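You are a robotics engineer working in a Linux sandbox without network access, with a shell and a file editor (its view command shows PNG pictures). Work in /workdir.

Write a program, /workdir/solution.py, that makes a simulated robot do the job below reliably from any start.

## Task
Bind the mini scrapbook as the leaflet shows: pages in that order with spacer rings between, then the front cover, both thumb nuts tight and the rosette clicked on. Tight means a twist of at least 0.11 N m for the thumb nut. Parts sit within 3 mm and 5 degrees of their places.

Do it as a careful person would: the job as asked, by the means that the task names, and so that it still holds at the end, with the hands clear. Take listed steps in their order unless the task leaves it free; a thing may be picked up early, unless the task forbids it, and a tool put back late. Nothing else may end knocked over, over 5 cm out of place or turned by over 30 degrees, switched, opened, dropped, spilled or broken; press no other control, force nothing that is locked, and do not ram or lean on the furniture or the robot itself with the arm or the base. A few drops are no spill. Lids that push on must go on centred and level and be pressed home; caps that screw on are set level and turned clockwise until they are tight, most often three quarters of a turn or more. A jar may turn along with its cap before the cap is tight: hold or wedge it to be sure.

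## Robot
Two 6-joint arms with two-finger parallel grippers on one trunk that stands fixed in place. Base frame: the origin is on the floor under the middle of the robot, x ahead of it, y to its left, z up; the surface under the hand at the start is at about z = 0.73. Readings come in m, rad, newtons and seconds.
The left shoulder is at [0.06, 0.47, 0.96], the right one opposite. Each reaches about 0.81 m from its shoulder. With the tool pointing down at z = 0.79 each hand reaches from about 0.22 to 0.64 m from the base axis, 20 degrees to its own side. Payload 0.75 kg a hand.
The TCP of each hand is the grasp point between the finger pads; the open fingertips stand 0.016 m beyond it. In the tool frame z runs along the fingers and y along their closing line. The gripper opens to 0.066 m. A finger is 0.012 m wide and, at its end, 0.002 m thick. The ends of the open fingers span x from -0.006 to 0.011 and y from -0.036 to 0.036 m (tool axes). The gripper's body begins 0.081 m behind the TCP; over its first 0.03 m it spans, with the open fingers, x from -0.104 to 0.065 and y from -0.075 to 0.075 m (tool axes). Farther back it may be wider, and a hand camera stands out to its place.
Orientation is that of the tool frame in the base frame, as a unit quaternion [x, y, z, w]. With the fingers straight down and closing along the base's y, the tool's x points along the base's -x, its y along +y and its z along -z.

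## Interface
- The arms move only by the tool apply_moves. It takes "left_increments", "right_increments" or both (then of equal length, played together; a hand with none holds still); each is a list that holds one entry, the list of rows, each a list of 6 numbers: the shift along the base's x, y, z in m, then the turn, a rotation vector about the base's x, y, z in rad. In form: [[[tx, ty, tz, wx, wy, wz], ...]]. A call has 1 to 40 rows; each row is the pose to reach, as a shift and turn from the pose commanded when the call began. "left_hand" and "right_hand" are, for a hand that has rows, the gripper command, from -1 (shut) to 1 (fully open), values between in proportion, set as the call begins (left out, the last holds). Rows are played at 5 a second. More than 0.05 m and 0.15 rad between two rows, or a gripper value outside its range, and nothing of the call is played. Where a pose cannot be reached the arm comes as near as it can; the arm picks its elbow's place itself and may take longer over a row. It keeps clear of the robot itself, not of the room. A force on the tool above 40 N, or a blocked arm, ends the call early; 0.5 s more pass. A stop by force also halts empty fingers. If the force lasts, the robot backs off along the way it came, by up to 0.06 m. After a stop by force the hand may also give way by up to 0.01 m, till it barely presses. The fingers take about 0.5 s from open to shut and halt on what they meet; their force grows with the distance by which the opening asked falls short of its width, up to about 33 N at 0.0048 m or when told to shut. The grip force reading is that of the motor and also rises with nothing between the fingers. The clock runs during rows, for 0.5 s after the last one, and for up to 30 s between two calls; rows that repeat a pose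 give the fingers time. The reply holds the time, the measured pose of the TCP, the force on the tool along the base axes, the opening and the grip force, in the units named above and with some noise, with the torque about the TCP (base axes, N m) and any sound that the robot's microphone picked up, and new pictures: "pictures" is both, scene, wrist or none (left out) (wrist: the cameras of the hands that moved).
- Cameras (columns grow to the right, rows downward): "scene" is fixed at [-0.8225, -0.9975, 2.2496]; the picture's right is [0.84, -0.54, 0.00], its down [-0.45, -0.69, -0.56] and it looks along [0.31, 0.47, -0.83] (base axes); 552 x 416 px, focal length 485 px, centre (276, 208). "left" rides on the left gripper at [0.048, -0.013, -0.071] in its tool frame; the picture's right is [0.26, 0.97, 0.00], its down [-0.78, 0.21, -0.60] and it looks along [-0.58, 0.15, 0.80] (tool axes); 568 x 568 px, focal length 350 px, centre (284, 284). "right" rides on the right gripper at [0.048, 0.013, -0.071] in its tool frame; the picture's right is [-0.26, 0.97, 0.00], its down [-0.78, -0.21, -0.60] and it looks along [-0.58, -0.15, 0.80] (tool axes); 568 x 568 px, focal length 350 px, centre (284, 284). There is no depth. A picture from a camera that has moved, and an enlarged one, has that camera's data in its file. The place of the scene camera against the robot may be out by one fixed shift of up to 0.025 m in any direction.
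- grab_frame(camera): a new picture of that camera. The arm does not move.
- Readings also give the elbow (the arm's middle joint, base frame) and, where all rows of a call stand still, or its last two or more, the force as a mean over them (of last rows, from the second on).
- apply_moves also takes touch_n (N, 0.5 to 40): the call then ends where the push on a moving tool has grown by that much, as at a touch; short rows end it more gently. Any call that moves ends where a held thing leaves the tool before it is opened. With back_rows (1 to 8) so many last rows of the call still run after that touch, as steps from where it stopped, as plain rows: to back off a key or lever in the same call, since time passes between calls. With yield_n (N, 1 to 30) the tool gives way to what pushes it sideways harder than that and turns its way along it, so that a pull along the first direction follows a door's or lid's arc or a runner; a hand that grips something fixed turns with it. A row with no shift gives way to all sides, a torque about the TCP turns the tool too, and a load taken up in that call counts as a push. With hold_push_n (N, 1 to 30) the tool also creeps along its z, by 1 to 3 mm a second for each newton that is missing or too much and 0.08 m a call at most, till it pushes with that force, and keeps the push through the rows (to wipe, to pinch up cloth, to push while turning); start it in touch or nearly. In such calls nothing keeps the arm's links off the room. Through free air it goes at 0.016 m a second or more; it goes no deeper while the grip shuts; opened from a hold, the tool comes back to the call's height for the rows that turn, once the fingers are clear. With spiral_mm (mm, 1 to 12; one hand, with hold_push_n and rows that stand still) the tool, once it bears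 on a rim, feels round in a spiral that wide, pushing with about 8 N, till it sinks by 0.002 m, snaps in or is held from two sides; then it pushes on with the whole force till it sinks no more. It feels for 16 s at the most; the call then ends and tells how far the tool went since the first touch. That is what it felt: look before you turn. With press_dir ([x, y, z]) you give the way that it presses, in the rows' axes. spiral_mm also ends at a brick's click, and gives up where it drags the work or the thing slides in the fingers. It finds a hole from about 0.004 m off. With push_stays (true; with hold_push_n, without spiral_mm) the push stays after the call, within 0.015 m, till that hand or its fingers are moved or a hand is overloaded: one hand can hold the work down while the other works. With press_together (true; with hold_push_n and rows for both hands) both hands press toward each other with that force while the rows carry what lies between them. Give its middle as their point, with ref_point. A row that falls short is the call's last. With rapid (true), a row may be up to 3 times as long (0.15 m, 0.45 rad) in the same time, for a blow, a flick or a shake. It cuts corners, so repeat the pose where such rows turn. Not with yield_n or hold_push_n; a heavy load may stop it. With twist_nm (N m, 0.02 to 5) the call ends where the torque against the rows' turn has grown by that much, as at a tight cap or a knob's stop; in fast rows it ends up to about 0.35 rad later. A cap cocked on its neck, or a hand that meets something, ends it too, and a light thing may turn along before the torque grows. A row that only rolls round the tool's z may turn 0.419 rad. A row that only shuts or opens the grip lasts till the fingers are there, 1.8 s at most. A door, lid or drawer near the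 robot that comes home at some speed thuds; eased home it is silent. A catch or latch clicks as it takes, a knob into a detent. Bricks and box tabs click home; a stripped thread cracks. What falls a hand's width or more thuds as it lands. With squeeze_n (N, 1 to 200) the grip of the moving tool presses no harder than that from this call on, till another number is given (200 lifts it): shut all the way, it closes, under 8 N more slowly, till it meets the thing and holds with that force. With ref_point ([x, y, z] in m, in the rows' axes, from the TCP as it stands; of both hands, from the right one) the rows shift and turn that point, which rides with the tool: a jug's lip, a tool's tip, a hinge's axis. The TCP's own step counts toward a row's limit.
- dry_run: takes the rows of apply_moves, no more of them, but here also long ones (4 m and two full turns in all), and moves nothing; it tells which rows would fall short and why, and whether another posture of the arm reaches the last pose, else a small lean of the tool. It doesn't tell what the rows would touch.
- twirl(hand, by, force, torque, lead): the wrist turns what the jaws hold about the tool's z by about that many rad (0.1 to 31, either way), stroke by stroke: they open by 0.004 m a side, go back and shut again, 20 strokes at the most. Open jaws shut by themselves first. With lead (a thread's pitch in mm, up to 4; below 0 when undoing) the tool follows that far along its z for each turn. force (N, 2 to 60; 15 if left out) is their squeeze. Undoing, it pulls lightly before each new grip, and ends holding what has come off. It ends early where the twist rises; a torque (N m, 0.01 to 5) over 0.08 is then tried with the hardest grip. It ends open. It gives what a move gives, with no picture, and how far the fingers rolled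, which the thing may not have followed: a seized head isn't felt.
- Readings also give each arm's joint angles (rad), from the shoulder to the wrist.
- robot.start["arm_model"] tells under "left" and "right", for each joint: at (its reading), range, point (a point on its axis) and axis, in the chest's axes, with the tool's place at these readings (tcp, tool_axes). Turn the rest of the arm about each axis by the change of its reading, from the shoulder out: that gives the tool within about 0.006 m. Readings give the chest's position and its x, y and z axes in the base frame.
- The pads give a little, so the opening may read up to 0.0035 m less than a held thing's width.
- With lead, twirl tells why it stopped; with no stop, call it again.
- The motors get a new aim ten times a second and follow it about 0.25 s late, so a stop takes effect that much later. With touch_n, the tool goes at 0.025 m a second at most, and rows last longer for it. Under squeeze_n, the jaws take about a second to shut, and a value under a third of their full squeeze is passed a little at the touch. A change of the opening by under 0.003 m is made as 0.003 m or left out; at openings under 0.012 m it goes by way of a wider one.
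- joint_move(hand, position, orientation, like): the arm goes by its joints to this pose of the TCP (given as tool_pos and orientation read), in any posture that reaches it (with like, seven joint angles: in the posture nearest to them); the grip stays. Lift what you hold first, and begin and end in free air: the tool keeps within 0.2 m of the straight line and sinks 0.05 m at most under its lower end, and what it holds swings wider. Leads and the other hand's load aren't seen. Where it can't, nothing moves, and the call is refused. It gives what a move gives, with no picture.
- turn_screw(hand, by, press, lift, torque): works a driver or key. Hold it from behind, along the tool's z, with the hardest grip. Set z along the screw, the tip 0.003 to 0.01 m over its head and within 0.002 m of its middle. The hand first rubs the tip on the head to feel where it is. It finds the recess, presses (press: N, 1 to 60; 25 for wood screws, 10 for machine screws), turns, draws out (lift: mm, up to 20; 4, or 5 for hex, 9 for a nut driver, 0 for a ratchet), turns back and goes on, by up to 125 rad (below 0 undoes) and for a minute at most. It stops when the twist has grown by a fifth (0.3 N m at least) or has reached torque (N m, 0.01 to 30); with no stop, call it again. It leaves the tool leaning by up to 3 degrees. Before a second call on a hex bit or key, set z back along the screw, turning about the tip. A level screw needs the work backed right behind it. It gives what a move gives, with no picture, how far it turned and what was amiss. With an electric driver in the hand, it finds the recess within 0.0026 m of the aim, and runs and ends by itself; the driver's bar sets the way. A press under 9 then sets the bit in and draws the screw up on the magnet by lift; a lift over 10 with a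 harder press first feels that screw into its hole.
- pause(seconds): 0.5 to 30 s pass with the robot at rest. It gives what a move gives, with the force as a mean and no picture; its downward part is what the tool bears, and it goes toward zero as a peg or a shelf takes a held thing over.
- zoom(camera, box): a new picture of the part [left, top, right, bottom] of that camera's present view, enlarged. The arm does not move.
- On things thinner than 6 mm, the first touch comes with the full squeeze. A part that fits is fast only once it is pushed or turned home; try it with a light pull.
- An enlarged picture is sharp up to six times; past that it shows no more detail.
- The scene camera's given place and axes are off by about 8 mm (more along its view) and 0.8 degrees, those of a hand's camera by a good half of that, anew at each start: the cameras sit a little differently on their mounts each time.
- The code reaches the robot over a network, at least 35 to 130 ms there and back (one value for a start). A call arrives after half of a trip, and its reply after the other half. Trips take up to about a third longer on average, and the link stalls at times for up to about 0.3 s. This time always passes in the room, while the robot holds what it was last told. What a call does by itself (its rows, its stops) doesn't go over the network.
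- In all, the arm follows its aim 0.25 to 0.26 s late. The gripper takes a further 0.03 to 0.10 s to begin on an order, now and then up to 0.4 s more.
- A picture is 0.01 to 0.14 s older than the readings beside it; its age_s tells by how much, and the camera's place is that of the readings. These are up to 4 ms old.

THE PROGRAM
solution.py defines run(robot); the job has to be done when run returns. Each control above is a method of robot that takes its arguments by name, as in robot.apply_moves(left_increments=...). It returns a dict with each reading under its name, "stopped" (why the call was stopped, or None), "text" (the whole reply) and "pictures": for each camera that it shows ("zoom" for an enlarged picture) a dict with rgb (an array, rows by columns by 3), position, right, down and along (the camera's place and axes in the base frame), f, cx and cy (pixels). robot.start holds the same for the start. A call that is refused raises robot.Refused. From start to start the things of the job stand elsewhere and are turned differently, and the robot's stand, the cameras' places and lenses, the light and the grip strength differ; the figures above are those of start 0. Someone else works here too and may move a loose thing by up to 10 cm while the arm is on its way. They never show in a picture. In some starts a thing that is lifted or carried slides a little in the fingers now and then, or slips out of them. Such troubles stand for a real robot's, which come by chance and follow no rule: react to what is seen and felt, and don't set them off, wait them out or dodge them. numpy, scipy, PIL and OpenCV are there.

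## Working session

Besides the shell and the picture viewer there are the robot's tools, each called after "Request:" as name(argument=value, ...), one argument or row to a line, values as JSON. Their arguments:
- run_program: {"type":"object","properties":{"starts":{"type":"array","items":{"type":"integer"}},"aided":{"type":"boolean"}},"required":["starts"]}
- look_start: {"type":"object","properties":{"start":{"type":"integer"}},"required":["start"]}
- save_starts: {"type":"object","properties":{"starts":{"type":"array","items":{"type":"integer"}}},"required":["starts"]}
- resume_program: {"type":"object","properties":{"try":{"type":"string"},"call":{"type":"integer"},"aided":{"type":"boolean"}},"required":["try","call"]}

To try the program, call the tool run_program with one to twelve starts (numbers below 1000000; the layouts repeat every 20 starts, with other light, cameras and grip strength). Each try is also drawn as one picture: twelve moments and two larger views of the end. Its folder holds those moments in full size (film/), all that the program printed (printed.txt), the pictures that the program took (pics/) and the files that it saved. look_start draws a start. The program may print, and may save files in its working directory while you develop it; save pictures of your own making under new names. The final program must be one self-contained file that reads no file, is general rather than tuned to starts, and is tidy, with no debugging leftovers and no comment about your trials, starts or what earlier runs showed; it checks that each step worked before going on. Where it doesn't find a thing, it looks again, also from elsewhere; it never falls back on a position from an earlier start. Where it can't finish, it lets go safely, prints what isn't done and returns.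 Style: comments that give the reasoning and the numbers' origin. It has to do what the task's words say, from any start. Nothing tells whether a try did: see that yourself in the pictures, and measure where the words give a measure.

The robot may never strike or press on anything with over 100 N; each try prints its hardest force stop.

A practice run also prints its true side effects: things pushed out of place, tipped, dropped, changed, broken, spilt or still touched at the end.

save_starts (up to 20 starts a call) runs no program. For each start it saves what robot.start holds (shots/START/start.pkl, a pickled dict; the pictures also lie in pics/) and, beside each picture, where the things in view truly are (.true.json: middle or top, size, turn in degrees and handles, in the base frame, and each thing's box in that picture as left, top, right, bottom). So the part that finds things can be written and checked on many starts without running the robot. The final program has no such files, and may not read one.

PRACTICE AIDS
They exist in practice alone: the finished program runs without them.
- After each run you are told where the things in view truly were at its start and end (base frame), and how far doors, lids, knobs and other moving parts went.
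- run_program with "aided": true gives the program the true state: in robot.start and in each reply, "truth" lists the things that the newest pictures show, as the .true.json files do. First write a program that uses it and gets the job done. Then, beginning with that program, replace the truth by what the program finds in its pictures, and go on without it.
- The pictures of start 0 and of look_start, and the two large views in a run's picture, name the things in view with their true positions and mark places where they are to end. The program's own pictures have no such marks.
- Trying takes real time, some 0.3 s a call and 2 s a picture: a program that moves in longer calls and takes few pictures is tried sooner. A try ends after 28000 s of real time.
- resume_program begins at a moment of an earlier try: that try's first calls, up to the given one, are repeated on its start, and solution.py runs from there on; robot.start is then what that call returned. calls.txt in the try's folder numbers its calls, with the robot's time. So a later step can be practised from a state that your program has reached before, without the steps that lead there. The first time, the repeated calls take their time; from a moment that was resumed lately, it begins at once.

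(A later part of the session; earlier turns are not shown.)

```bash
cd /workdir; cat src/d_arm.py src/z_run.py
```

```text
# ---------------------------------------------------------------------------
# The arms
# ---------------------------------------------------------------------------
JOINTS = [0, 1, 3, 4, 5, 6]     # the third of the seven readings is a dummy
SHOULDER = 1
WRIST_TO_TCP = 0.2
OPENING = 0.066
TRAVEL = 0.105                  # TCP height at which fingers and load clear the posts by 25 mm
MAX_LEAN = np.radians(48)       # beyond this the hand's camera comes down to the table

# The shoulder's friction grows with its load. These are the radians, per N m of load, by
# which it hangs under its command going down, and by which the command must rise to lift it.
SAG, STICTION = 0.002, 0.0042
# At this lag per N m, shoulder and elbow neither sink nor creep up.
NEUTRAL = 0.0015
# How far the other joints trail their commands while they turn.
TRAIL = np.array([0.003, 0.0, 0.002, 0.006, 0.004, 0.006])
# N m for each radian by which a joint's command leads it.
STIFFNESS = np.array([250, 250, 160, 60, 60, 60])

# The middle of the pads, 3 mm behind the fingertips.
PAD = np.array([3.8, 0, 12]) * MM
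# The jaws square up a nut's 16 flats as they close, so strokes count in whole flats.
FLAT = 2 * np.pi / 16

# Where the hand cameras are meant to sit, in the tool's frame.
MOUNTS = {"left": pose((0.04803, -0.01275, -0.07095), rot(np.radians([-31.11, -23.95, 72.48]))),
          "right": pose((0.04803, 0.01275, -0.07095), rot(np.radians([-25.67, -33.34, 100.86])))}

# The outline of the right hand's open fingers as its camera sees it (the left is its
# mirror image): start and end in mm, and the way out of the finger.
FINGER_OUTLINE = [
    ((-1.1, 32.9, 13.0), (-9.8, 35.2, -14.1), -EX), ((-0.9, -32.0, 12.9), (-9.05, -33.6, -14.5), -EX),
    ((0.6, 32.85, 14.55), (6.6, 32.95, 14.7), EZ), ((0.6, -32.0, 14.2), (6.6, -32.05, 14.3), EZ),
    ((10.0, 33.3, 13.0), (15.8, 43.1, -13.0), EX), ((9.6, -33.4, 13.0), (15.7, -42.2, -13.6), EX),
]

# A wedge round one finger, from the same outline: x, distance behind its pad, z.
FINGER = MM * np.array([(-1.3, 0, 15.5), (9.3, 0, 15.5), (-1.3, 2, 15.5), (9.3, 2, 15.5),
                        (-24, 3, -55), (24, 6, -55), (-24, 27, -55), (24, 27, -55)])
OUTWARD = np.array([(x, y, z) for z in (1, -1) for y in (-1, 1) for x in (-1, 1)])


def hand_points(width):
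    """Points on the outside of the fingers and on the face of the gripper's body."""
    fingers = [(FINGER[index] + share * (FINGER[index + 4] - FINGER[index]) + width / 2 * EY) * (1, side, 1)
               for index in range(4) for share in (0, 0.1, 0.2, 0.35, 0.5, 0.75, 1) for side in (-1, 1)]
    body = [(x, y, -0.081) for x in np.linspace(-0.104, 0.065, 10) for y in np.linspace(-0.075, 0.075, 9)]
    return np.array(fingers + body)


# How far the truth may lie from the readings (one deviation): the six joints' zeros, the
# give of four joints per N m of weight, the base's shift and tilt, the camera's mount.
ERROR_SPREAD = np.r_[0.1, [0.03] * 4, 0.06, [0.004] * 4, 0.03, 0.03, 0.004, 0.01, 0.01,
                     [0.005] * 3, [0.008] * 3]
ZEROS, GIVE, BASE_SHIFT, BASE_TILT, MOUNT = (slice(a, b) for a, b in
                                             ((0, 6), (6, 10), (10, 13), (13, 15), (15, 21)))
# What a single look leaves unexplained: the readings' noise and the kit's own tolerances.
LOOK_NOISE = np.diag([0.2 * MM] * 3 + [0.0012] * 3)


class Kinematics:
    """One arm's chain of joints in the robot's base frame."""

    def __init__(self, start, side):
        model = start["arm_model"][side]
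        chest = np.array([0.0, 0.0, round(start["chest position"][2], 2)])
        self.zero, self.limits = (np.array(model[key])[JOINTS] for key in ("at", "range"))
        self.points = np.array(model["point"])[JOINTS] + chest
        axes = np.array(model["axis"])[JOINTS]
        self.axes = axes / np.linalg.norm(axes, axis=1)[:, None]
        self.tool = pose(model["tcp"] + chest,
                         Rotation.from_matrix(np.transpose(model["tool_axes"])).as_matrix())

    def chain(self, angles):
        """The tool's pose, and each joint's axis and a point on it."""
        frame, axes, points = np.eye(4), [], []
        for axis, point, angle in zip(self.axes, self.points, angles - self.zero):
            axes.append(frame[:3, :3] @ axis)
            points.append(apply(frame, point))
            turn = rot(axis * angle)
            frame = frame @ pose(point - turn @ point, turn)
        return frame @ self.tool, np.array(axes), np.array(points)

    def forward(self, angles):
        return self.chain(angles)[0]

    def inverse(self, goal, angles):
        angles = np.array(angles, float)
        for _ in range(60):
            tool, axes, points = self.chain(angles)
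            miss = np.r_[goal[:3, 3] - tool[:3, 3], rotvec(goal[:3, :3] @ tool[:3, :3].T)]
            if np.abs(miss).max() < 1e-6:
                break
            jacobian = np.c_[np.cross(axes, tool[:3, 3] - points), axes].T
            step = np.linalg.solve(jacobian.T @ jacobian + 1e-6 * np.eye(6), jacobian.T @ miss)
            angles += step * min(1, 0.3 / np.abs(step).max())
            angles[2] = max(angles[2], 0.2)     # stay with the elbow up
        return angles

    def loads(self, angles):
        """Torques of the links' weight (about 0.9 kg each) on the four middle joints."""
        tool, axes, points = self.chain(angles)
        weights = [(1, (points[1] + points[2]) / 2), (2, (points[2] + points[4]) / 2),
                   (4, (2 * points[4] + tool[:3, 3]) / 3)]
        return np.array([sum(np.cross(at - points[joint], -9 * EZ) @ axes[joint]
                             for link, at in weights if link >= joint) for joint in (1, 2, 3, 4)])


class Calibration:
    """Learns, from looks at the mat and the fingers, where the tool truly is."""

    def __init__(self, kinematics, side):
        self.kinematics, self.nominal_mount = kinematics, MOUNTS[side]
        self.nominal_base = pose(-MAT_HEIGHT * EZ)      # until the mat is found
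        self.errors = np.zeros(len(ERROR_SPREAD))
        self.covariance = np.diag(ERROR_SPREAD ** 2)
        self.looks = []

    @property
    def mount(self):
        return self.nominal_mount @ from_twist(self.errors[MOUNT])

    @property
    def base(self):
        shoulder = pose(self.kinematics.points[SHOULDER])
        offset = from_twist(np.r_[self.errors[BASE_SHIFT], self.errors[BASE_TILT], 0])
        return self.nominal_base @ shoulder @ offset @ inv(shoulder)

    def offsets(self, loads):
        return self.errors[ZEROS] + np.r_[0, self.errors[GIVE] * loads, 0]

    def tool(self, angles):
        return self.base @ self.kinematics.forward(angles + self.offsets(self.kinematics.loads(angles)))

    def effects(self, angles, point):
        """The twist of a point of the tool for a turn of each joint, one in a row."""
        tool, axes, points = self.kinematics.chain(angles + self.errors[ZEROS])
        turn = self.base[:3, :3].T
        return np.c_[np.cross(axes, apply(tool, point) - points) @ turn, axes @ turn]

    def angles(self, goal, near):
        """The joint readings at which the tool is truly at the goal."""
        true = self.kinematics.inverse(inv(self.base) @ goal, near + self.errors[ZEROS])
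        return true - self.offsets(self.kinematics.loads(true - self.errors[ZEROS]))

    def camera(self, angles, loads):
        """The camera's pose, and its twist (own frame) for each of the errors."""
        tool, axes, points = self.kinematics.chain(angles + self.offsets(loads))
        camera = tool @ self.mount
        axes = np.vstack([axes, EX, EY])
        points = np.vstack([points, points[[SHOULDER, SHOULDER]]])
        turns = adjoint(inv(camera)) @ np.c_[np.cross(points, axes), axes].T
        shifts = adjoint(inv(camera))[:, :3]
        return self.base @ camera, np.c_[turns[:, :6], turns[:, 1:5] * loads, shifts,
                                         turns[:, 6:], np.eye(6)]

    def spread(self, angles):
        """The camera's pose and the twists (own frame) by which it may be off."""
        camera, jacobian = self.camera(angles, self.kinematics.loads(angles))
        return camera, np.linalg.cholesky(jacobian @ self.covariance @ jacobian.T + LOOK_NOISE ** 2)

    def learn(self, angles, fit):
        """Adds a fit of the mat, or with no angles one of the fingers, and solves anew."""
        seen = inv(fit.pose)
        # Neighbouring edge samples share their faults, so they count a quarter each.
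        information = adjoint(seen).T @ fit.information @ adjoint(seen) / 4
        covariance = np.linalg.inv(information + np.eye(6)) + LOOK_NOISE ** 2
        loads = None if angles is None else self.kinematics.loads(angles)
        self.looks.append((angles, loads, seen, np.linalg.inv(np.linalg.cholesky(covariance))))
        for _ in range(3):
            normal, pull = np.diag(ERROR_SPREAD ** -2.0), self.errors / ERROR_SPREAD ** 2
            for look in self.looks:
                miss, jacobian = self.residual(*look)
                # One look that disagrees with the others loses its say.
                weight = 1 if look is self.looks[-1] and len(self.looks) < 8 else 1 / (1 + miss @ miss / 40)
                normal, pull = normal + weight * jacobian.T @ jacobian, pull + weight * jacobian.T @ miss
            self.covariance = np.linalg.inv(normal)
            self.errors = self.errors - self.covariance @ pull

    def residual(self, angles, loads, seen, whiten):
        if angles is None:
            camera, jacobian = self.mount, np.eye(len(self.errors))[MOUNT]
        else:
            camera, jacobian = self.camera(angles, loads)
        return whiten @ to_twist(inv(seen) @ camera), whiten @ jacobian


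class Arm:
    def __init__(self, robot, side):
        self.robot, self.side = robot, side
        self.sign = 1 if side == "left" else -1
        self.kinematics = Kinematics(robot.start, side)
        self.calibration = Calibration(self.kinematics, side)
        self.read(robot.start)
        self.goal = self.angles.copy()      # the readings that were last asked for
        self.command = self.angles.copy()   # what was sent to get them
        self.rising = False
        self.grey = None
        self.lens = self.view(robot.start["pictures"][side])
        self.parked = False
        self.load, self.held = None, None   # the thing in the hand, and its pose in the tool
        self.heard = ""

    def read(self, reply):
        self.reply = reply
        tool = pose(reply[self.side + "_tool_pos"],
                    Rotation.from_quat(reply[self.side + "_orientation"]).as_matrix())
        # The tool's pose is read more finely than the joints, so the angles come from it.
        self.angles = self.kinematics.inverse(tool, np.array(reply[self.side + "_joint angles"])[JOINTS])
        self.width = reply[self.side + "_gripper_width"]
        self.force = np.array(reply[self.side + "_ft_force"])
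        # Only the light roll joint bears the twist about the fingers, so it reads best.
        self.twist = -tool[:3, 2] @ reply[self.side + "_moment"]

    def take_over(self):
        """Rows count from the last command. That is unknown at first and after a stop,
        so one is given outright, which keeps the arm where it is."""
        self.goal, self.rising = self.angles, False
        self.command = self.neutral
        tool = self.kinematics.forward(self.command)
        try:
            self.read(self.robot.joint_move(
                hand=self.side, position=tool[:3, 3].tolist(),
                orientation=Rotation.from_matrix(tool[:3, :3]).as_quat().tolist(),
                like=np.insert(self.command, 2, 0).tolist()))
        except self.robot.Refused:
            self.command = self.angles

    @property
    def neutral(self):
        """The command that leaves the arm where it is."""
        return self.angles - NEUTRAL * np.r_[0, self.kinematics.loads(self.angles)[:2], 0, 0, 0]

    @property
    def tool(self):
        return self.calibration.tool(self.angles)

    @property
    def lead(self):
        """How far the command lies under the tool."""
        return (self.tool - self.calibration.tool(self.command))[2, 3]

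    @property
    def aim(self):
        return self.calibration.tool(self.goal)

    @property
    def camera(self):
        return self.tool @ self.calibration.mount

    @property
    def shoulder(self):
        return apply(self.calibration.base, self.kinematics.points[SHOULDER])

    @property
    def holding(self):
        """The pads give by up to 3.5 mm; a thing that has turned in them reads otherwise."""
        return self.load is not None and -self.load.give < self.width - self.load.width < 2 * MM

    @property
    def snapped(self):
        return "snap" in self.heard or "click" in self.heard

    def reaches(self, tool, slack=0.0):
        """The straight arm has 0.606 m to the wrist and wavers, so it is stretched that
        far only where the hand already leans a lot."""
        reach = min(0.565 + 0.04 * (np.pi - tilt_of(tool)) + slack, 0.599)
        return norm(apply(tool, -WRIST_TO_TCP * EZ) - self.shoulder) <= reach

    def leeway(self, tool):
        """How far the joints are from their limits in that pose; below 0 if they do not have it."""
        if not self.reaches(tool) or not self.reaches(raised(tool, TRAVEL - tool[2, 3])):
            return -1.0
        angles = self.calibration.angles(tool, np.array([self.bearing(tool[:3, 3]), 0.5, 1.3, 0, 1.2, 0]))
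        # With a straight wrist the hand could not be steered.
        if np.abs(to_twist(inv(tool) @ self.calibration.tool(angles))).max() > 0.002 or angles[4] < 0.25:
            return -1.0
        low, high = self.kinematics.limits.T
        return min((angles - low).min(), (high - angles).min())

    def bearing(self, point):
        x, y, _ = point - self.shoulder
        return np.arctan2(y, x)

    def send(self, commands, width=None, **options):
        """Plays joint commands as rows, split where the interface's limits ask for it."""
        longest = 0.92 * np.array([0.05, 0.15]) * (3 if options.get("rapid") else 1)
        if width is not None:
            options[self.side + "_hand"] = float(np.clip(2 * width / OPENING - 1, -1, 1))
        steps = [self.command]
        for command in commands:
            change = to_twist(inv(self.kinematics.forward(steps[-1])) @ self.kinematics.forward(command))
            count = 1 + int(max(norm(change[:3]) / longest[0], norm(change[3:]) / longest[1]))
            steps += list(np.linspace(steps[-1], command, count + 1)[1:])
        for first in range(1, len(steps), 40):
            chunk = steps[first:first + 40]
            origin = self.kinematics.forward(self.command)
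            rows = [[*(tool[:3, 3] - origin[:3, 3]), *rotvec(tool[:3, :3] @ origin[:3, :3].T)]
                    for tool in map(self.kinematics.forward, chunk)]
            options[self.side + "_increments"] = [np.array(rows).tolist()]
            self.read(self.robot.apply_moves(**options))
< truncated lines 303-304 >
...d += self.reply["text"]
            if self.reply["stopped"] or "out of reach" in self.reply["text"]:
                self.take_over()
                return False
        return True

    def follow(self, tools, **options):
        """Moves through true poses of the tool, allowing for the joints' lag."""
        commands = []
        for tool in tools:
            goal = self.calibration.angles(tool, self.goal)
            if abs(goal[SHOULDER] - self.goal[SHOULDER]) > 0.002:
                self.rising = goal[SHOULDER] < self.goal[SHOULDER]
            self.goal = goal
            sag = (SAG + STICTION * self.rising) * self.kinematics.loads(goal)[0]
            commands.append(goal - sag * np.eye(6)[SHOULDER])
        return self.send(commands, **options)

    def path(self, *stops, step=0.03):
        """Poses from the last aim through the stops. The wrist goes in straight lines,
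        which keeps it within reach, and the fingertips' height changes evenly."""
        tools, start = [], self.aim
        for stop in stops:
            turn = rotvec(stop[:3, :3] @ start[:3, :3].T)
            wrists = [apply(end, -WRIST_TO_TCP * EZ) for end in (start, stop)]
            count = 1 + int(max(norm(stop[:3, 3] - start[:3, 3]) / step, norm(turn) / 0.11))
            for share in np.arange(1, count + 1) / count:
                axes = rot(share * turn) @ start[:3, :3]
                at = wrists[0] + share * (wrists[1] - wrists[0]) + WRIST_TO_TCP * axes[:, 2]
                at[2] = start[2, 3] + share * (stop[2, 3] - start[2, 3])
                tools.append(pose(at, axes))
            start = stop
        return tools

    def move(self, *stops, step=0.03, rest=1, **options):
        return self.follow(self.path(*stops, step=step) + [stops[-1]] * rest, **options)

    def steer(self, point, drop, shift=np.zeros(3), yaw=0.0, **options):
        """One step down. The wrist alone makes the sideways shift of a point of the tool,
        since the big joints stick for several millimetres; it tilts 0.3 degrees per mm."""
        calibration = self.calibration
        command = calibration.angles(raised(calibration.tool(self.command), -drop), self.command)
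        effect = calibration.effects(self.angles, point)[3:, [0, 1, 5]]
        command[3:] += np.linalg.lstsq(effect.T, np.r_[shift[:2], yaw], rcond=0.02)[0]
        rows = 1 + int(abs(drop) / (4 * MM))
        done = self.send(np.linspace(self.command, command, rows + 1)[1:], **options)
        self.goal, self.rising = self.angles, False
        return done

    def miss(self, goal, point):
        """How far a point of the tool is from where the goal has it, and the turn about z."""
        tool = self.tool
        return apply(tool, point) - apply(goal, point), rotvec(tool[:3, :3] @ goal[:3, :3].T)[2]

    def descend(self, goal, point, clearance, tolerance, play=0.05, stride=12 * MM):
        """Brings a point of the tool down through free air to `clearance` over its goal.

        The shoulder has 25 mm of play when it reverses, so the hand only goes down. It
        wavers by 0.7 mm on the way, and more after steering, so it steers by the mean of
        its misses. False if it ends over 1 mm beyond the tolerance.
        """
        mean, count, free = np.zeros(2), 0, self.force[2]
        for _ in range(16):
            shift, yaw = self.miss(goal, point)
            trace('desc', shift, yaw, self)
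            mean, count = (count * mean + shift[:2]) / (count + 1), min(count + 1, 2)
            left = shift[2] - clearance
            centred = norm(mean) < tolerance + 0.02 * max(left, 0) and abs(yaw) < play
            if left < (MM if centred else -1.5 * MM):
                break
            if centred:
                moved = self.steer(point, np.clip(0.7 * left, 1.2 * MM, stride))
            else:
                moved = self.steer(point, np.clip(0.35 * left, 0, stride / 2), -0.85 * mean, -0.7 * yaw)
                mean, count = 0.15 * mean, 0.4
            # The hand has landed if the command runs on ahead, or the push passes the joints' friction.
            if not moved or self.lead > 12 * MM or self.force[2] > free + 11:
                return moved and left < 3 * MM and norm(mean) < tolerance + MM
        return norm(mean) < tolerance + MM and left < 3 * MM

    def sink(self, goal, point, preload, step):
        """Goes on straight down to the goal; False if something holds the tool up.

        The arm is a spring of about 0.6 N per mm, so the lead of the command, which stops
        growing at `preload`, sets the push.
        """
        lead = 0.0
        for _ in range(20):
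            left = self.miss(goal, point)[0][2]
            trace('sink %.1f' % (lead * 1000), *self.miss(goal, point), self)
            drop = np.clip(0.75 * left, 1.5 * MM, step)
            if left < 0.8 * MM or lead > preload or not self.steer(point, drop):
                break
            lead = max(0.9 * lead + drop - (left - self.miss(goal, point)[0][2]), 0)
        return left < 0.8 * MM

    def set_width(self, width, **options):
        """A row that stands still lasts until the fingers are there."""
        self.send([self.command] * 2, width, **options)
        self.goal = self.angles

    def pushing(self, angles, point):
        """How far each joint's command must lead it for one newton straight down. A command
        that simply lay lower would also push outward, by two thirds as much, and tip the book."""
        return -self.calibration.effects(angles, point)[:, 2] / STIFFNESS

    def press(self, point, force):
        """Bears down with a point of the tool, harder and harder, until something snaps."""
        lead, rest = self.pushing(self.angles, point), self.neutral
        for push in np.arange(4, force + 1, 2.5):
            if self.snapped or not self.send([rest + push * lead] * 2):
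                break
            trace3(push, point, self)
        self.send(np.linspace(self.command, self.neutral, 4))
        self.goal = self.angles

    def prod(self, goal, point, force):
        """Eases off, steers a point of the tool over its goal, and bears down with it again.
        The wrist keeps its last command, so that small shifts add up against its play."""
        self.send([np.r_[self.neutral[:3], self.command[3:]]] * 2)
        self.steer(point, 0, -0.85 * self.miss(goal, point)[0])
        trace('eased', *self.miss(goal, point), self)
        eased = self.command
        if self.send([eased + force * self.pushing(self.angles, point)] * 2):
            self.send([np.r_[self.neutral[:3], eased[3:]]])
        self.goal = self.angles

    def pivot(self, angles, centre, azimuth):
        """Puts the pads at `centre`, level and facing that way, by all joints but the
        shoulder; None if that cannot be done."""
        free, angles = np.arange(6) != SHOULDER, angles.copy()
        across = np.c_[EZ, rot(azimuth * EZ) @ EX]
        for _ in range(8):
            tool, effect = self.calibration.tool(angles), self.calibration.effects(angles, PAD)[free]
            miss = np.r_[apply(tool, PAD) - centre, tool[:3, 1] @ across]
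            if norm(miss) < 0.1 * MM:
                return angles if self.reaches(tool, slack=1) else None
            effect = np.c_[effect[:, :3], np.cross(effect[:, 3:], tool[:3, 1]) @ across]
            angles[free] -= np.linalg.solve(effect.T, miss).clip(-0.4, 0.4)
        return None

    def swing(self, stance, centre, drift, flats, phase):
        """Joint readings that turn the jaws clockwise about `centre`, by up to so many flats,
        while the pads move by `drift` for each flat. Halfway they face `phase` off the reach.

        The sticky shoulder stays as in the stance. A hand that has to lean then leans more
        toward the stroke's ends, and the pads pivot on the nut; 10 degrees are allowed.
        """
        middle = self.bearing(centre) + phase
        stroke = [self.pivot(stance, centre, middle)]
        if stroke[0] is None:
            return []
        least = tilt_of(self.calibration.tool(stroke[0])) - np.radians(10)
        for count in range(1, flats + 1):
            # 2 % more makes up for the wrist's play.
            ends = [self.pivot(stroke[end], centre - way * count * drift / 2,
                               middle + way * count * 0.51 * FLAT) for end, way in ((0, 1), (-1, -1))]
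            if any(end is None or tilt_of(self.calibration.tool(end)) < least for end in ends):
                break
            stroke = [ends[0], *stroke, ends[1]]
        return np.array(stroke)

    def sweep(self, stroke, width, push=0, **options):
        """Works the jaws and then plays a stroke, bearing down with `push` newtons."""
        lead = push * np.array([self.pushing(angles, PAD) for angles in stroke])
        lead[:, SHOULDER] *= 0.4    # its friction bears the rest, and it stays put
        lag = self.neutral - self.angles + TRAIL * np.sign(np.diff(stroke, axis=0, prepend=[self.angles]))
        self.heard = ""
        # Opening jaws first give up the last stroke's push, or the hand would drop.
        done = self.send([self.command if push else self.neutral] * 2 + list(stroke + lag + lead),
                         width, **options)
        self.goal = self.angles
        return done

    def picture(self, points=None):
        """The hand camera's view, enlarged round the given points if that gains anything."""
        if points is not None:
            pixels = self.lens.project(apply(inv(self.camera), points))
            low, high = pixels.min(0).clip(0), np.minimum(pixels.max(0), self.lens.size)
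            # Enlarging shows no more detail past six times.
            side = int(max((high - low).max() + 40, self.lens.size[0] / 6))
            if side < 0.7 * self.lens.size[0]:
                left, top = ((low + high - side) / 2).clip(0, self.lens.size - side).astype(int).tolist()
                reply = self.robot.zoom(camera=self.side, box=[left, top, left + side, top + side])
                return self.view(reply["pictures"]["zoom"])
        return self.view(self.robot.grab_frame(camera=self.side)["pictures"][self.side])

    def view(self, picture):
        if self.grey is None:
            self.grey = mat_colour(picture["rgb"])
        view = View(picture, self.grey)
        margin = 2 * np.sqrt(np.diag(self.calibration.covariance)[MOUNT][:3].max())
        finger = FINGER + margin * OUTWARD + self.width / 2 * EY
        for side in (-1, 1):
            view.hide(apply(inv(self.calibration.mount), finger * (1, side, 1)))
        return view

    def fit_fingers(self, views):
        """Fits the open fingers in the mean of several views, where all else blurs away."""
        view = View({"rgb": np.mean([view.rgb for view in views], 0), "f": views[0].focal,
                     "cx": views[0].centre[0] + 0.5, "cy": views[0].centre[1] + 0.5}, self.grey)
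        mirror = np.array([1, -self.sign, 1]) * MM
        samples = np.concatenate([segment(start * mirror, end * mirror, out, -0.7 * BRIGHTNESS, MM)
                                  for start, end, out in FINGER_OUTLINE])
        mount = self.calibration.mount
        # The mount may be 10 mm off, which is 40 pixels.
        return Fit(view, lambda eye: samples, inv(mount), adjoint(mount) * ERROR_SPREAD[MOUNT],
                   (60, 40, 20, 10, 5, 3))

    def fit_mat(self, view, things):
        camera, spread = self.calibration.spread(self.angles)
        # How the errors move the view's middle, in pixels, sets where and how far to search.
        distance = camera[2, 3] / max(-camera[2, 2], 0.5)
        motion = view.focal * (spread[:2] / distance + spread[[4, 3]] * [[1], [-1]])
        reaches = [reach for reach in (20, 14, 10, 7, 5) if reach < 4.5 * norm(motion)] + [4, 3]
        spread = 2 * adjoint(camera) @ spread @ np.linalg.svd(motion)[2].T
        fits = []
        for seed in SEEDS:
            fits.append(Fit(view, lambda eye: visible_edges(things, eye), inv(camera), spread,
                            reaches, 0.75 * np.array(seed)))
            if fits[-1].support > 0.7:
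                break
        return max(fits, key=lambda fit: fit.support)


    def prepare(self):
        for arm in self.arms:
            arm.take_over()
        for arm in self.arms:
            self.calibrate(arm)

    def layers(self):
        """The sheets and rings in the leaflet's order; gives every part its seat."""
        # Of the two ways to share the posts, the one whose longer reach is shorter.
        holes = min((HOLES, HOLES[::-1]), key=lambda holes: max(
            norm(JIG + hole - arm.shoulder) for arm, hole in zip(self.arms, holes)))
        layers, height, rings = [], SHEET, sorted(self.rings, key=lambda ring: ring.place[0, 3])
        for sheet in self.sheets:
            first = self.nearest(sheet.place[:3, 3]) if sheet.place is not None else self.right
            layers.append(sheet.assign(self.back, height * EZ, POST_TOP))
            height += SHEET
            if not sheet.is_cover:
                for arm in (first, self.other(first)):
                    ring = next(ring for ring in rings if ring not in layers
                                and self.nearest(ring.place[:3, 3]) is arm)
                    layers.append(ring.assign(self.back, holes[self.arms.index(arm)] + height * EZ, POST_TOP))
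                height += RING
        for nut, hole in zip(self.nuts, HOLES[::-1]):
            nut.assign(self.back, hole + height * EZ, POST_TOP)
        self.rosette.assign(self.stud, 0 * EZ, STUD_HEIGHT)
        return layers

    def bind(self):
        """Does the steps in their order, and strikes each part off the list once it is checked."""
        self.prepare()
        for part in self.layers():
            self.stack(part)
            self.undone.remove(part)
        for nut in self.nuts:
            self.run_down(nut)
        self.square()
        for nut in self.nuts:
            self.screw(nut)
            self.undone.remove(nut)
        self.click(self.rosette)
        self.undone.remove(self.rosette)

    def withdraw(self):
        """Lets go of whatever is still held, and takes both hands away from the book."""
        for arm in self.arms:
            if arm.holding and arm.tool[2, 3] > TRAVEL - APPROACH / 2:
                self.put_down(arm)
            if not arm.parked:
                arm.set_width(max(arm.width, min(arm.width + 0.012, OPENING)))
        for arm in sorted(self.arms, key=lambda arm: arm.parked):
            self.park(arm)


def run(robot):
    job = Job(robot)
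    try:
        job.bind()
        print("The scrapbook is bound.")
    except Exception as reason:     # whatever it was, the hands must still let go safely
        print(f"Stopped: {reason}. Not done: {', '.join(part.name for part in job.undone)}.")
    try:
        job.withdraw()
    except robot.Refused as reason:
        print(f"The hands could not be taken away: {reason}")
```

```bash
cd /workdir; cat src/e_job.py; cat src/c_find.py | head -120; sed -n 296,308p src/d_arm.py
```

```text
# ---------------------------------------------------------------------------
# The job
# ---------------------------------------------------------------------------
APPROACH = 0.03     # moves end this far above a goal, since they may be 10 mm off
LEEWAY = 0.04       # rad that a joint should have left for steering and pressing
TIGHT = 0.11        # N m, as the task has it

# The robot's own platform in its base frame, as it shows in the pictures.
PLATFORM = Thing("platform", "wood")
PLATFORM.boxes = [np.array([(-1, -1, 0), (0.19, 1, 0.835)])]

# Where to aim, in mm outward and sideways, at one try after another. A hand that meets
# something is pushed outward, so it begins a little inward.
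TRIES = MM * np.array([(-0.3, 0, 0), (-0.3, 0, 0), (-1.1, 0, 0), (0.6, 0, 0),
                       (-0.3, 0.8, 0), (-0.3, -0.8, 0), (-1.8, 0, 0), (1.3, 0, 0)])


class Unfinished(Exception):
    """A step could not be done."""


class Bench:
    """The two arms, what they know of the kit, and their ways of looking and moving."""

    def __init__(self, robot):
        self.robot = robot
        self.left, self.right = Arm(robot, "left"), Arm(robot, "right")
        self.arms = self.right, self.left
        self.mat, self.back = Mat(), BackCover()
        self.sheets = [Sheet(colour) for colour in SHEET_COLOURS]
        self.rings = [Ring(flat_pose(x, y, RING_STAND_HEIGHT)) for x, y in RING_STANDS]
        self.nuts, self.rosette, self.stud = [Nut(), Nut()], Rosette(), Stud()
        self.undone = [*self.sheets, *self.rings, *self.nuts, self.rosette]

    def things(self, but=None):
        things = (self.mat, self.back, *self.sheets, *self.rings, *self.nuts, self.rosette)
        return [thing for thing in things if thing.place is not None and thing is not but]

    def other(self, arm):
        return self.left if arm is self.right else self.right

    def nearest(self, point):
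        return min(self.arms, key=lambda arm: norm(point - arm.shoulder))

    def room(self, arm, tool, width, but):
        """The least distance from the hand to the platform or any thing but one."""
        points = apply(tool, hand_points(width))
        PLATFORM.place = arm.calibration.base
        return min(thing.distance(points).min() for thing in (PLATFORM, *self.things(but)))

    def over(self, arm, point, azimuth, lean=0.0, slack=0.0):
        """The tool at a point, leaning at least as asked and as far as the reach needs."""
        while lean < MAX_LEAN and not arm.reaches(pose(point, leaning(azimuth, lean)), slack):
            lean += 0.02
        return pose(point, leaning(azimuth, lean))

    def travel(self, arm, goal, height=TRAVEL, **options):
        """Up, across and down, once the other arm is out of the way."""
        if not self.other(arm).parked:
            self.park(self.other(arm))
        return arm.move(*self.arch(arm.aim, goal, height), **options)

    @staticmethod
    def arch(start, goal, height):
        if norm((start - goal)[:3, 3] * (1, 1, 0)) < 0.015:
            height = min(height, max(start[2, 3], goal[2, 3] + 0.015))
        return [raised(end, height - end[2, 3]) for end in (start, goal) if end[2, 3] < height] + [goal]

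    def park(self, arm):
        """Over the arm's own end of the table, well clear of the other's work."""
        goal = arm.calibration.base @ pose((0.33, 0.36 * arm.sign, MAT_HEIGHT + 0.17),
                                           leaning(-0.4 * arm.sign, 0.0))
        for _ in range(3):
            if arm.move(*self.arch(arm.aim, goal, TRAVEL), step=0.045, rest=0):
                break
        arm.parked = True

    def calibrate(self, arm):
        """Finds the kit and the arm's errors; after a failure it begins afresh from elsewhere."""
        for x, y in ((0.30, 0.2), (0.36, 0.2), (0.26, 0.28), (0.30, 0.12), (0.40, 0.28), (0.24, 0.15)):
            arm.calibration, arm.grey = Calibration(arm.kinematics, arm.side), None
            self.travel(arm, pose((x, y * arm.sign, 0.23), leaning(0.0, 0.0)), step=0.045, rest=2)
            if self.find_kit(arm) and self.survey(arm):
                return
        raise Unfinished(f"the {arm.side} hand's camera does not make out the kit")

    def find_kit(self, arm):
        """Looks for the fingers, the mat, and at least two of the sheets on this arm's side."""
        view = arm.picture()
        fingers = arm.fit_fingers([arm.lens, view])
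        if fingers.support < 0.8:
            return False
        arm.calibration.learn(None, fingers)
        arm.calibration.nominal_base = inv(find_mat(view, raised(arm.camera, MAT_HEIGHT)))
        places = {colour: place for colour, place in sheets_on_stands(view, arm.camera).items()
                  if place[1, 3] * arm.sign > 0}
        if len(places) < 2:
            return False
        for sheet in self.sheets:
            sheet.place = places.get(sheet.colour, sheet.place)
        return self.learn(arm, view)

    def survey(self, arm):
        """Learns the arm's errors from the kit, seen from postures like those of the work."""
        looks = 0
        for x, y, z, turn, lean in ((-0.04, 0.12, 0.17, 0, 0), (-0.10, 0.22, 0.09, 40, 0),
                                    (-0.10, 0.30, 0.07, 0, 15), (0.05, 0.29, 0.08, -40, 25),
                                    (0.04, 0.20, 0.09, 0, 10), (-0.07, 0.03, 0.10, 0, 0),
                                    (0.01, 0.03, 0.11, -35, 25), (0.01, 0.03, 0.11, 25, 25)):
            point = np.array([x, y * arm.sign, z])
            azimuth = arm.bearing(point) + np.radians(turn) * arm.sign
            self.travel(arm, self.over(arm, point, azimuth, np.radians(lean)), z, step=0.045, rest=2)
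            looks += self.learn(arm, arm.picture())
        return looks >= 6

    def learn(self, arm, view):
        """Adds a view to the arm's calibration if the kit's edges are found in it."""
        fit = arm.fit_mat(view, self.things())
        found = fit.support > 0.55 and fit.count > 60
        if found:
            arm.calibration.learn(arm.angles, fit)
        return found

    def see(self, arm, view, thing, guess, doubt):
        """Takes up the thing's place if the view shows it near the guess."""
        known, thing.place = thing.place, guess
        place, support = locate(view, arm.camera, thing, self.things(but=thing), doubt)
        trace('see %s %.2f' % (thing.name, support), to_twist(inv(guess) @ place)[:3], tilt_of(place), arm)
        thing.place = place if support > thing.proof else known
        return support > thing.proof

    def see_posts(self, arm, view):
        """The back cover shifts in the jig's play as things go on."""
        return self.see(arm, view, self.back, pose(JIG), doubts((1.2, 1.2, 0.2), (0.1, 0.1, 0.8)))

    def resting(self, thing, place, eye):
        """Slides a place along the line of sight on to the highest top that would bear it."""
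        tops = [(other.place[2, 3] + high[2], other) for other in self.things(but=thing)
                if isinstance(other, Sheet) for _, high in other.boxes]
        for height, other in sorted(tops, key=lambda top: -top[0]):
            point = place[:3, 3] + (eye - place[:3, 3]) * height / eye[2]
            if other.distance(point) < MM:
                return pose(point, place[:3, :3])
        return place

    def search(self, thing):
        """Looks over the whole mat for a part, beginning where it was last known to be."""
        # A part not seen yet is first sought in the free space beside the jig.
        last = JIG - 0.12 * EX if thing.place is None else thing.place[:3, 3]
        thing.place = None
        spots = [np.array([x, y, 0.0]) for x in (-0.06, 0.08) for y in (-0.3, -0.15, 0.0, 0.15, 0.3)]
        spots.sort(key=lambda spot: norm(spot - last))
        for turn, spot in product((0, 0.9), [last * (1, 1, 0)] + spots):
            arm = self.nearest(spot) if not turn or abs(spot[1]) > 0.1 else self.other(self.nearest(spot))
            azimuth = arm.bearing(spot) - turn * arm.sign * (abs(spot[1]) > 0.1)
            point = spot + rot(azimuth * EZ) @ (-0.02, 0, 0.16)
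            self.travel(arm, self.over(arm, point, azimuth), step=0.045, rest=2, width=OPENING)
            if self.recognise(arm, thing):
                return
        raise Unfinished(f"the {thing.name} is nowhere to be seen")

    def recognise(self, arm, thing):
        """Tries the patches of the thing's colour in view for its shape, enlarged."""
        twins = [other for other in self.things() if other.name == thing.name]
        guesses = [self.resting(thing, place, arm.camera[:3, 3])
                   for place in likely_places(arm.picture(), arm.camera, thing)]
        guesses = [guess for guess in guesses if not any(
            other.distance(apply(guess, 3 * MM * EZ)) < 5 * MM for other in twins)]
        guesses.sort(key=lambda guess: self.mat.distance(guess[:3, 3]) < 5 * MM)
        for guess in guesses[:5]:
            view = arm.picture(thing.corners(guess))
            for end, lift in product(thing.ends, (0, 6 * MM)):      # on the mat, or on a stand
                eye = arm.camera[:3, 3]
                lifted = pose((eye - guess[:3, 3]) * lift / eye[2]) @ guess @ flat_pose(0, 0, 0, end)
                if self.see(arm, view, thing, lifted, lying(thing, 2, 4)):
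                    if all(other.distance(apply(thing.place, 3 * MM * EZ)) > 3 * MM for other in twins):
                        return True
                    thing.place = None
        return False


# ---------------------------------------------------------------------------
# Finding things
# ---------------------------------------------------------------------------
def plan_points(low, high, height, step):
    """A level grid of points; rows run along x and columns along y."""
    xs, ys = (np.arange(a, b, step) for a, b in zip(low, high))
    return np.stack(np.meshgrid(xs, ys, [height], indexing="ij"), -1)[:, :, 0]


def blob_response(mask, size, border, step):
    """1 where the mask fills a box of that size and none of the border round it."""
    inner, outer = (2 * np.round(np.array(box)[::-1] / step / 2).astype(int) + 1
                    for box in (size, np.add(size, 2 * border)))
    within, around = (cv2.boxFilter(mask, -1, tuple(box), normalize=False) for box in (inner, outer))
    return within / inner.prod() - (around - within) / (outer.prod() - inner.prod())


def find_mat(view, camera):
    """The mat's pose in the frame that `camera` is given in, good to about 5 mm.

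    Slides the pattern of the stands and the jig over a plan view of the picture.
    """
    step = 0.003
    points = plan_points((0.0, -0.8), (0.9, 0.8), MAT_HEIGHT + 0.008, step)
    sheets = {colour: blob_response(view.plan(view.mask(colour), camera, points),
                                    (0.058, 0.128), 0.018, step) for colour in SHEET_COLOURS}
    any_sheet = np.max(list(sheets.values()), 0)
    rings = blob_response(view.plan(view.mask("wood"), camera, points), (0.018, 0.018), 0.009, step)
    pattern = ([(any_sheet, stand) for stand in SHEET_STANDS] + [(sheets["teal"], JIG[:2])]
               + [(0.3 * rings, stand) for stand in RING_STANDS])
    best = -np.inf, None
    for yaw in np.radians(np.arange(-20, 21, 2)):
        score = 0
        for response, (x, y) in pattern:
            rows, columns, _ = rot(yaw * EZ) @ (x, y, 0) / step
            score += cv2.warpAffine(response, np.array([[1, 0, -columns], [0, 1, -rows]]),
                                    response.shape[::-1])
        if score.max() > best[0]:
            x, y, _ = points.reshape(-1, 3)[score.argmax()]
            best = score.max(), flat_pose(x, y, MAT_HEIGHT, yaw)
    return best[1]


def sheets_on_stands(view, camera):
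    """The places of the sheets that this view shows lying on stands, by their colours."""
    masks = {colour: view.mask(colour) for colour in SHEET_COLOURS}
    places = {}
    for x, y in SHEET_STANDS:
        points = plan_points((x - 0.025, y - 0.05), (x + 0.025, y + 0.06), 0.01, 0.002)
        shares = {colour: view.plan(mask, camera, points).mean() for colour, mask in masks.items()}
        colour = max(shares, key=shares.get)
        # A blurred striped page shows its colour on a sixth of its face, a photo on less.
        if shares[colour] > 0.13:
            places[colour] = flat_pose(x, y, SHEET_STAND_HEIGHT)
    return places


def likely_places(view, camera, thing):
    """Level poses at which the thing's colour and footprint show, the likeliest first."""
    step, height = thing.width / 20 + 0.5 * MM, thing.boxes[0][:, 2].mean()
    points = plan_points(-MAT_HALF - 0.03, MAT_HALF + 0.03, height, step)
    seen = view.plan(view.mask(thing.colour), camera, points)
    half = step * int((np.abs(thing.boxes[0]).max() + 0.025) / step)
    around = plan_points((-half, -half), (half + step / 2,) * 2, 0.0, step)
    best, turns = np.zeros(seen.shape), np.zeros(seen.shape)
    for turn in thing.turns:
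        response = cv2.filter2D(seen, -1, thing.footprint((around @ rot(turn * EZ))[..., :2]))
        turns[response > best] = turn
        best = np.maximum(best, response)
    size = 2 * int(thing.width / step / 2) + 1
    peaks = (best > 0.2) & (best == cv2.dilate(best, np.ones((size, size))))
    return [flat_pose(*points[peaks][index, :2], 0.0, turns[peaks][index])
            for index in np.argsort(-best[peaks])]


# Where fits set out from, in deviations off the guess, the nearest first.
SEEDS = sorted(((i, j) for i in range(-2, 3) for j in range(-2, 3)), key=norm)[:21]


def locate(view, camera, thing, others, doubt):
    """Fits a thing near its place, and gives the pose and the share of its edges found.

    The columns of `doubt` are twists in the thing's frame, one deviation each. A wide
    search would latch on to other edges, so narrow ones set out along the first two.
    """
    scale = view.focal / norm(apply(thing.place, thing.boxes[0].mean(0)) - camera[:3, 3])
    last = max(3, scale * thing.roughness)
    first = max(0.8 * scale * norm(doubt[:3, 0]), 1.5 * last)
    reaches = np.geomspace(first, last, 3 + int(np.log(first / last) / 0.5))
    best = -1, thing.place
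    for seed in SEEDS:
        fit = Fit(view, lambda eye: visible_edges([thing], eye, others), inv(camera),
                  adjoint(thing.place) @ doubt, reaches, seed)
        support = fit.support * min(fit.count / 16, 1)
        if support > best[0] + 0.03:
            best = support, camera @ fit.pose @ thing.place
        if support > 0.85:
            break
    return best[::-1]


def doubts(shifts, turns):
    """Independent deviations along and about the three axes, from mm and degrees."""
    return np.diag(np.r_[np.multiply(shifts, MM), np.radians(turns)])


def lying(thing, height, tilt):
    """The doubts about a thing that lies somewhere near a guess."""
    height, tilt = np.multiply((height, tilt), thing.shows_depth)
    return doubts((2.5, 2.5, height), (tilt, tilt, 3))


        for first in range(1, len(steps), 40):
            chunk = steps[first:first + 40]
            origin = self.kinematics.forward(self.command)
            rows = [[*(tool[:3, 3] - origin[:3, 3]), *rotvec(tool[:3, :3] @ origin[:3, :3].T)]
                    for tool in map(self.kinematics.forward, chunk)]
            options[self.side + "_increments"] = [np.array(rows).tolist()]
            self.read(self.robot.apply_moves(**options))
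            self.command, self.parked = chunk[-1], False
            self.heard += self.reply["text"]
            if self.reply["stopped"] or "out of reach" in self.reply["text"]:
                self.take_over()
                return False
        return True
```

```bash
cd /workdir; sed -n 1,260p src/b_vision.py
```

```text
# ---------------------------------------------------------------------------
# The kit. Everything is told in the mat's frame: origin at the middle of its top,
# y along its length, z up. Sizes were measured in pictures of the kit.
# ---------------------------------------------------------------------------
MAT_HEIGHT = 0.748      # over the floor: the table's 0.73 m and the mat's 18 mm
MAT_HALF = np.array([0.153, 0.389])
GRID = 0.025
JIG = np.array([0.045, -0.005, 0.0])
SHEET_HALF_WIDTH, SHEET, RING = 0.029, 0.003, 0.006
HOLES = np.array([[-0.019, 0.056, 0.0], [0.019, 0.056, 0.0]])
POST_RADIUS, POST_TOP = 0.0025, 0.060
STUD, STUD_RADIUS, STUD_HEIGHT = np.array([0.0, -0.048, SHEET]), 0.0022, 0.004
SHEET_STANDS = [(x, y) for y in (-0.2, 0.19) for x in (-0.1, 0.0, 0.1)]
RING_STANDS = [(x, y) for y in (-0.32, 0.32) for x in (-0.1, -0.05, 0.0, 0.05, 0.1)]
SHEET_STAND_HEIGHT, RING_STAND_HEIGHT = 0.007, 0.006

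# The leaflet's order, from the back cover up.
PAGE_ORDER = ("pink", "yellow", "green", "blue", "purple")
SHEET_COLOURS = PAGE_ORDER + ("teal",)

# Hues as (log R/G, log B/G) against the grey mat, which cancels light and colour cast.
HUES = {
    "wood": (0.19, -0.29), "yellow": (0.19, -0.80), "blue": (-0.29, 0.28),
    "teal": (-0.39, -0.06), "pink": (0.42, 0.04), "purple": (0.27, 0.37),
    "green": (-0.28, -0.41), "red": (0.69, -0.01),
}


def hue_filter(colour):
    """RGB weights that give 0 on anything grey, shadows included, and 1 on this colour."""
    rgb = np.exp([HUES[colour][0], 0.0, HUES[colour][1]])
    weights = (rgb - rgb.mean()) / rgb.max()
    return weights / (weights @ weights)


BRIGHTNESS = np.full(3, 0.5)
ANY_CHANGE = np.zeros(3)
FILTERS = {colour: hue_filter(colour) for colour in HUES}

# One sample of an edge: its middle, its extent, the way out of the body, the RGB
# weights that fall across it, how far it is trusted, and whether it is a thin dark line.
EDGE = np.dtype([("at", float, 3), ("along", float, 3), ("out", float, 3),
                 ("filter", float, 3), ("trust", float), ("line", bool)])


def edge_samples(at, along, out, weights=ANY_CHANGE, trust=1.0, line=False):
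    samples = np.zeros(len(at), EDGE)
    for field, value in zip(EDGE.names, (at, along, out, weights, trust, line)):
        samples[field] = value
    return samples


def segment(start, end, out, weights=ANY_CHANGE, step=0.005, **more):
    start, end = np.asarray(start, float), np.asarray(end, float)
    count = max(1, round(norm(end - start) / step))
    share = 0.04 + 0.92 * (np.arange(count) + 0.5) / count
    return edge_samples(start + np.outer(share, end - start), 0.9 * (end - start) / count,
                        out, weights, **more)


def circle(centre, radius, weights=ANY_CHANGE, count=24, **more):
    angle = (np.arange(count) + 0.5) * 2 * np.pi / count
    out = np.c_[np.cos(angle), np.sin(angle), np.zeros(count)]
    return edge_samples(centre + radius * out, np.cross(EZ, out) * 2.5 * radius / count,
                        out, weights, **more)


def facing(samples, eye):
    return ((eye - samples["at"]) * samples["out"]).sum(1) > 0


def near_side(samples, eye):
    return samples[facing(samples, eye)]


def far_side(samples, eye):
    return samples[~facing(samples, eye)]


def rectangle(low, high, height, weights):
    (x0, y0), (x1, y1) = low[:2], high[:2]
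    corners = np.array([[x0, y0, height], [x1, y0, height], [x1, y1, height], [x0, y1, height]])
    return np.concatenate([segment(corners[i], corners[(i + 1) % 4], out, weights)
                           for i, out in enumerate((-EY, EX, EY, -EX))])


def top_rim(samples, eye):
    """A rim that faces the camera only borders the body's own side, so it counts less."""
    samples["trust"][facing(samples, eye)] = 0.3
    return samples


def flanks(foot, radius, height, eye, step=0.002):
    """The two outlines of an upright cylinder."""
    toward = (eye - foot) * [1, 1, 0]
    distance = max(norm(toward), 1.01 * radius)
    toward, share = toward / distance, radius / distance
    outs = [share * toward + side * np.sqrt(1 - share ** 2) * np.cross(EZ, toward)
            for side in (-1, 1)]
    return np.concatenate([segment(foot + radius * out, foot + radius * out + height * EZ,
                                   out, step=step) for out in outs])


def pin(top, radius, length, eye):
    """A post's or the stud's end, whose chamfer takes 1 mm off the radius."""
    return np.concatenate([flanks(top - length * EZ, radius, length - 1.5 * MM, eye, 1.2 * MM),
                           circle(top, radius - MM, count=12)])


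def box(centre, half_x, half_y, bottom, top):
    x, y = centre[:2]
    return np.array([(x - half_x, y - half_y, bottom), (x + half_x, y + half_y, top)])


class Thing:
    """A body with its origin at the middle of its underside; no place means not known."""
    boxes = ()
    roughness = 0.8 * MM    # how far its outline strays from the model's
    shows_depth = True      # whether its edges tell its height and tilt
    proof = 0.6             # share of its edges that a fit must find; absent things get 0.25

    def __init__(self, name, colour, place=None):
        self.name, self.colour, self.place = name, colour, place
        self.filter = FILTERS[colour]

    def corners(self, place):
        return apply(place, np.array([*product(*self.boxes[0].T)]))

    def distance(self, points):
        """From each of the points, which are given in the mat's frame."""
        local = apply(inv(self.place), points)
        return np.min([np.linalg.norm(np.maximum(low - local, local - high).clip(0), axis=-1)
                       for low, high in self.boxes], axis=0)


class Mat(Thing):
    """The mat with its grid, the jig's four blocks and the stands."""

    def __init__(self):
        super().__init__("mat", "wood", np.eye(4))
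        self.blocks = [box(JIG + way * np.array(at), *half, 0, 0.009) for way in (-1, 1) for at, half in
                       (((0.0345, 0, 0), (0.0045, 0.0106)), ((0, 0.073, 0), (0.0234, 0.0045)))]
        self.boxes = (self.blocks + [box(at, 0.004, 0.004, 0, RING_STAND_HEIGHT) for at in RING_STANDS]
                      + [box((x, y + bar), 0.02, 0.004, 0, SHEET_STAND_HEIGHT)
                         for x, y in SHEET_STANDS for bar in (-0.0275, 0.037)])
        faint = dict(step=0.0125, trust=0.7, line=True)
        self.grid = np.concatenate(
            [segment((x, -0.4, 0), (x, 0.4, 0), EX, **faint) for x in GRID * np.arange(-5, 6)]
            + [segment((-0.16, y, 0), (0.16, y, 0), EY, **faint) for y in GRID * np.arange(-15, 16)])

    def edges(self, eye):
        parts = [self.grid]
        for low, high in self.blocks:
            parts += [far_side(rectangle(low, high, high[2], self.filter), eye),
                      near_side(rectangle(low, high, 0.0, self.filter), eye)]
        return np.concatenate(parts)


class BackCover(Thing):
    """Lies loose in the jig, with about 1 mm of play, and bears the two posts."""

    def __init__(self):
        super().__init__("back cover", "teal", pose(JIG))
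        self.boxes = [box((0, 0), 0.0285, 0.0672, 0, SHEET)]
        self.boxes += [box(hole, 0.001, 0.001, 0, POST_TOP - MM) for hole in HOLES]

    def edges(self, eye):
        return np.concatenate([pin(hole + POST_TOP * EZ, POST_RADIUS, 0.018, eye) for hole in HOLES])


class Part(Thing):
    """A thing to be put on the book: its `key` point goes over a pin's tip, `lead_in` above
    its seat, and once it has sunk by `entry` it is surely on the pin."""
    carrier, slot, lead_in = None, None, None
    entry = 5 * MM
    hover = 0.022   # from how high over the tip the camera sees the pin past it
    give = 4.5 * MM     # by how much the opening may read under its width
    ends = (0.0,)   # the turns that its footprint does not tell apart
    catches = False     # whether it takes hold of its pin
    slant = np.radians(8)   # the most that it may seem to tilt on its seat

    def assign(self, carrier, slot, tip):
        self.carrier, self.slot, self.lead_in = carrier, pose(slot), tip - slot[2]
        return self

    @property
    def seat(self):
        return self.carrier.place @ self.slot

    def grasp(self, place, sign, lean, slide=0.0):
        """The tool's pose for taking it at that place, and the point between the pads.

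        The jaws are level, and their tips end `depth` under its lower side, or on the mat.
        The tips are 10 mm wide and lie 3.5 mm off the tool's axis.
        """
        point, azimuth = self.hold(sign)
        point = point + slide * EY
        low = apply(place, point) - abs(place[2, 0]) * self.width / 2 * EZ
        depth = min(self.depth, low[2] + 0.5 * MM)
        pad = np.array([3.5 * MM, 0, 16 * MM - (depth - 6.5 * MM * np.sin(lean)) / np.cos(lean)])
        return pose(low, leaning(yaw_of(place) + azimuth, lean)) @ pose(-pad), point

    def askew(self, held, sign):
        """Whether it sits so badly in the jaws that it has to be taken anew."""
        return False


class Sheet(Part):
    """A page or the front cover: 3 mm board with two holes; a page bears a photo 6 mm high."""
    turns = np.radians(np.arange(0, 360, 6))
    width, opening, squeeze = 2 * SHEET_HALF_WIDTH, 0.066, 20
    key, depth = HOLES.mean(0), 5 * MM
    slant = np.radians(2)   # with one end on a block of the jig it tilts by 2.7 degrees
    proof = 0.73    # the long edges alone, which fit anywhere along them, give two thirds

    def __init__(self, colour):
        self.is_cover = colour == "teal"
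        super().__init__("front cover" if self.is_cover else colour + " page", colour)
        if self.is_cover:
            self.boxes, self.ends = [box((0, 0), SHEET_HALF_WIDTH, 0.0675, 0, SHEET)], (0.0, np.pi)
        else:
            self.boxes = [box((0, 0.005), SHEET_HALF_WIDTH, 0.0625, 0, SHEET),
                          box((0, -0.0255), 0.02, 0.026, SHEET, SHEET + RING)]

    def hold(self, sign):
        """Edge to edge near the holes, and for the right hand just clear of the jig's blocks."""
        return np.array([0, 0.05 if sign > 0 else 0.034, SHEET / 2]), -sign * np.pi / 2

    def askew(self, held, sign):
        return abs(held[1, 2]) > np.radians(4) or abs(apply(inv(held), PAD) - self.hold(sign)[0])[1] > 8 * MM

    def edges(self, eye):
        parts = [top_rim(rectangle(*self.boxes[0], SHEET, self.filter), eye)]
        parts += [circle(hole + SHEET * EZ, 0.0032, count=12) for hole in HOLES]
        if self.is_cover:
            parts.append(pin(STUD + STUD_HEIGHT * EZ, STUD_RADIUS, STUD_HEIGHT, eye))
        return np.concatenate(parts)

    def footprint(self, points):
        """Weights for its colour in a plan view: plain round the holes, none around it."""
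        low, high = self.boxes[0][:, :2]
        outside = np.maximum(low - points, points - high).max(-1)
        picture = (np.abs(points - (0, 0 if self.is_cover else -0.025)) < (0.02, 0.03)).all(-1)
        inner = ((outside < 0) & ~picture) * (1.0 + (points[..., 1] > 0.045))
        outer = (outside > 0) & (outside < 0.012)
        return inner / inner.sum() - outer / outer.sum()


class Disc(Part):
    """A short upright cylinder with a hole, whose side runs from `foot` to `top`."""
    turns = (0.0,)
    key = np.zeros(3)
    proof = 0.7     # one that lies a few mm nearer along the line of sight gives two thirds

    def __init__(self, name, colour, place=None):
        super().__init__(name, colour, place)
        self.width = 2 * self.radius
        self.opening = self.width + 0.02
        self.boxes = [box((0, 0), 0.7 * self.radius, 0.7 * self.radius, self.foot, self.top - 0.2 * MM)]
```

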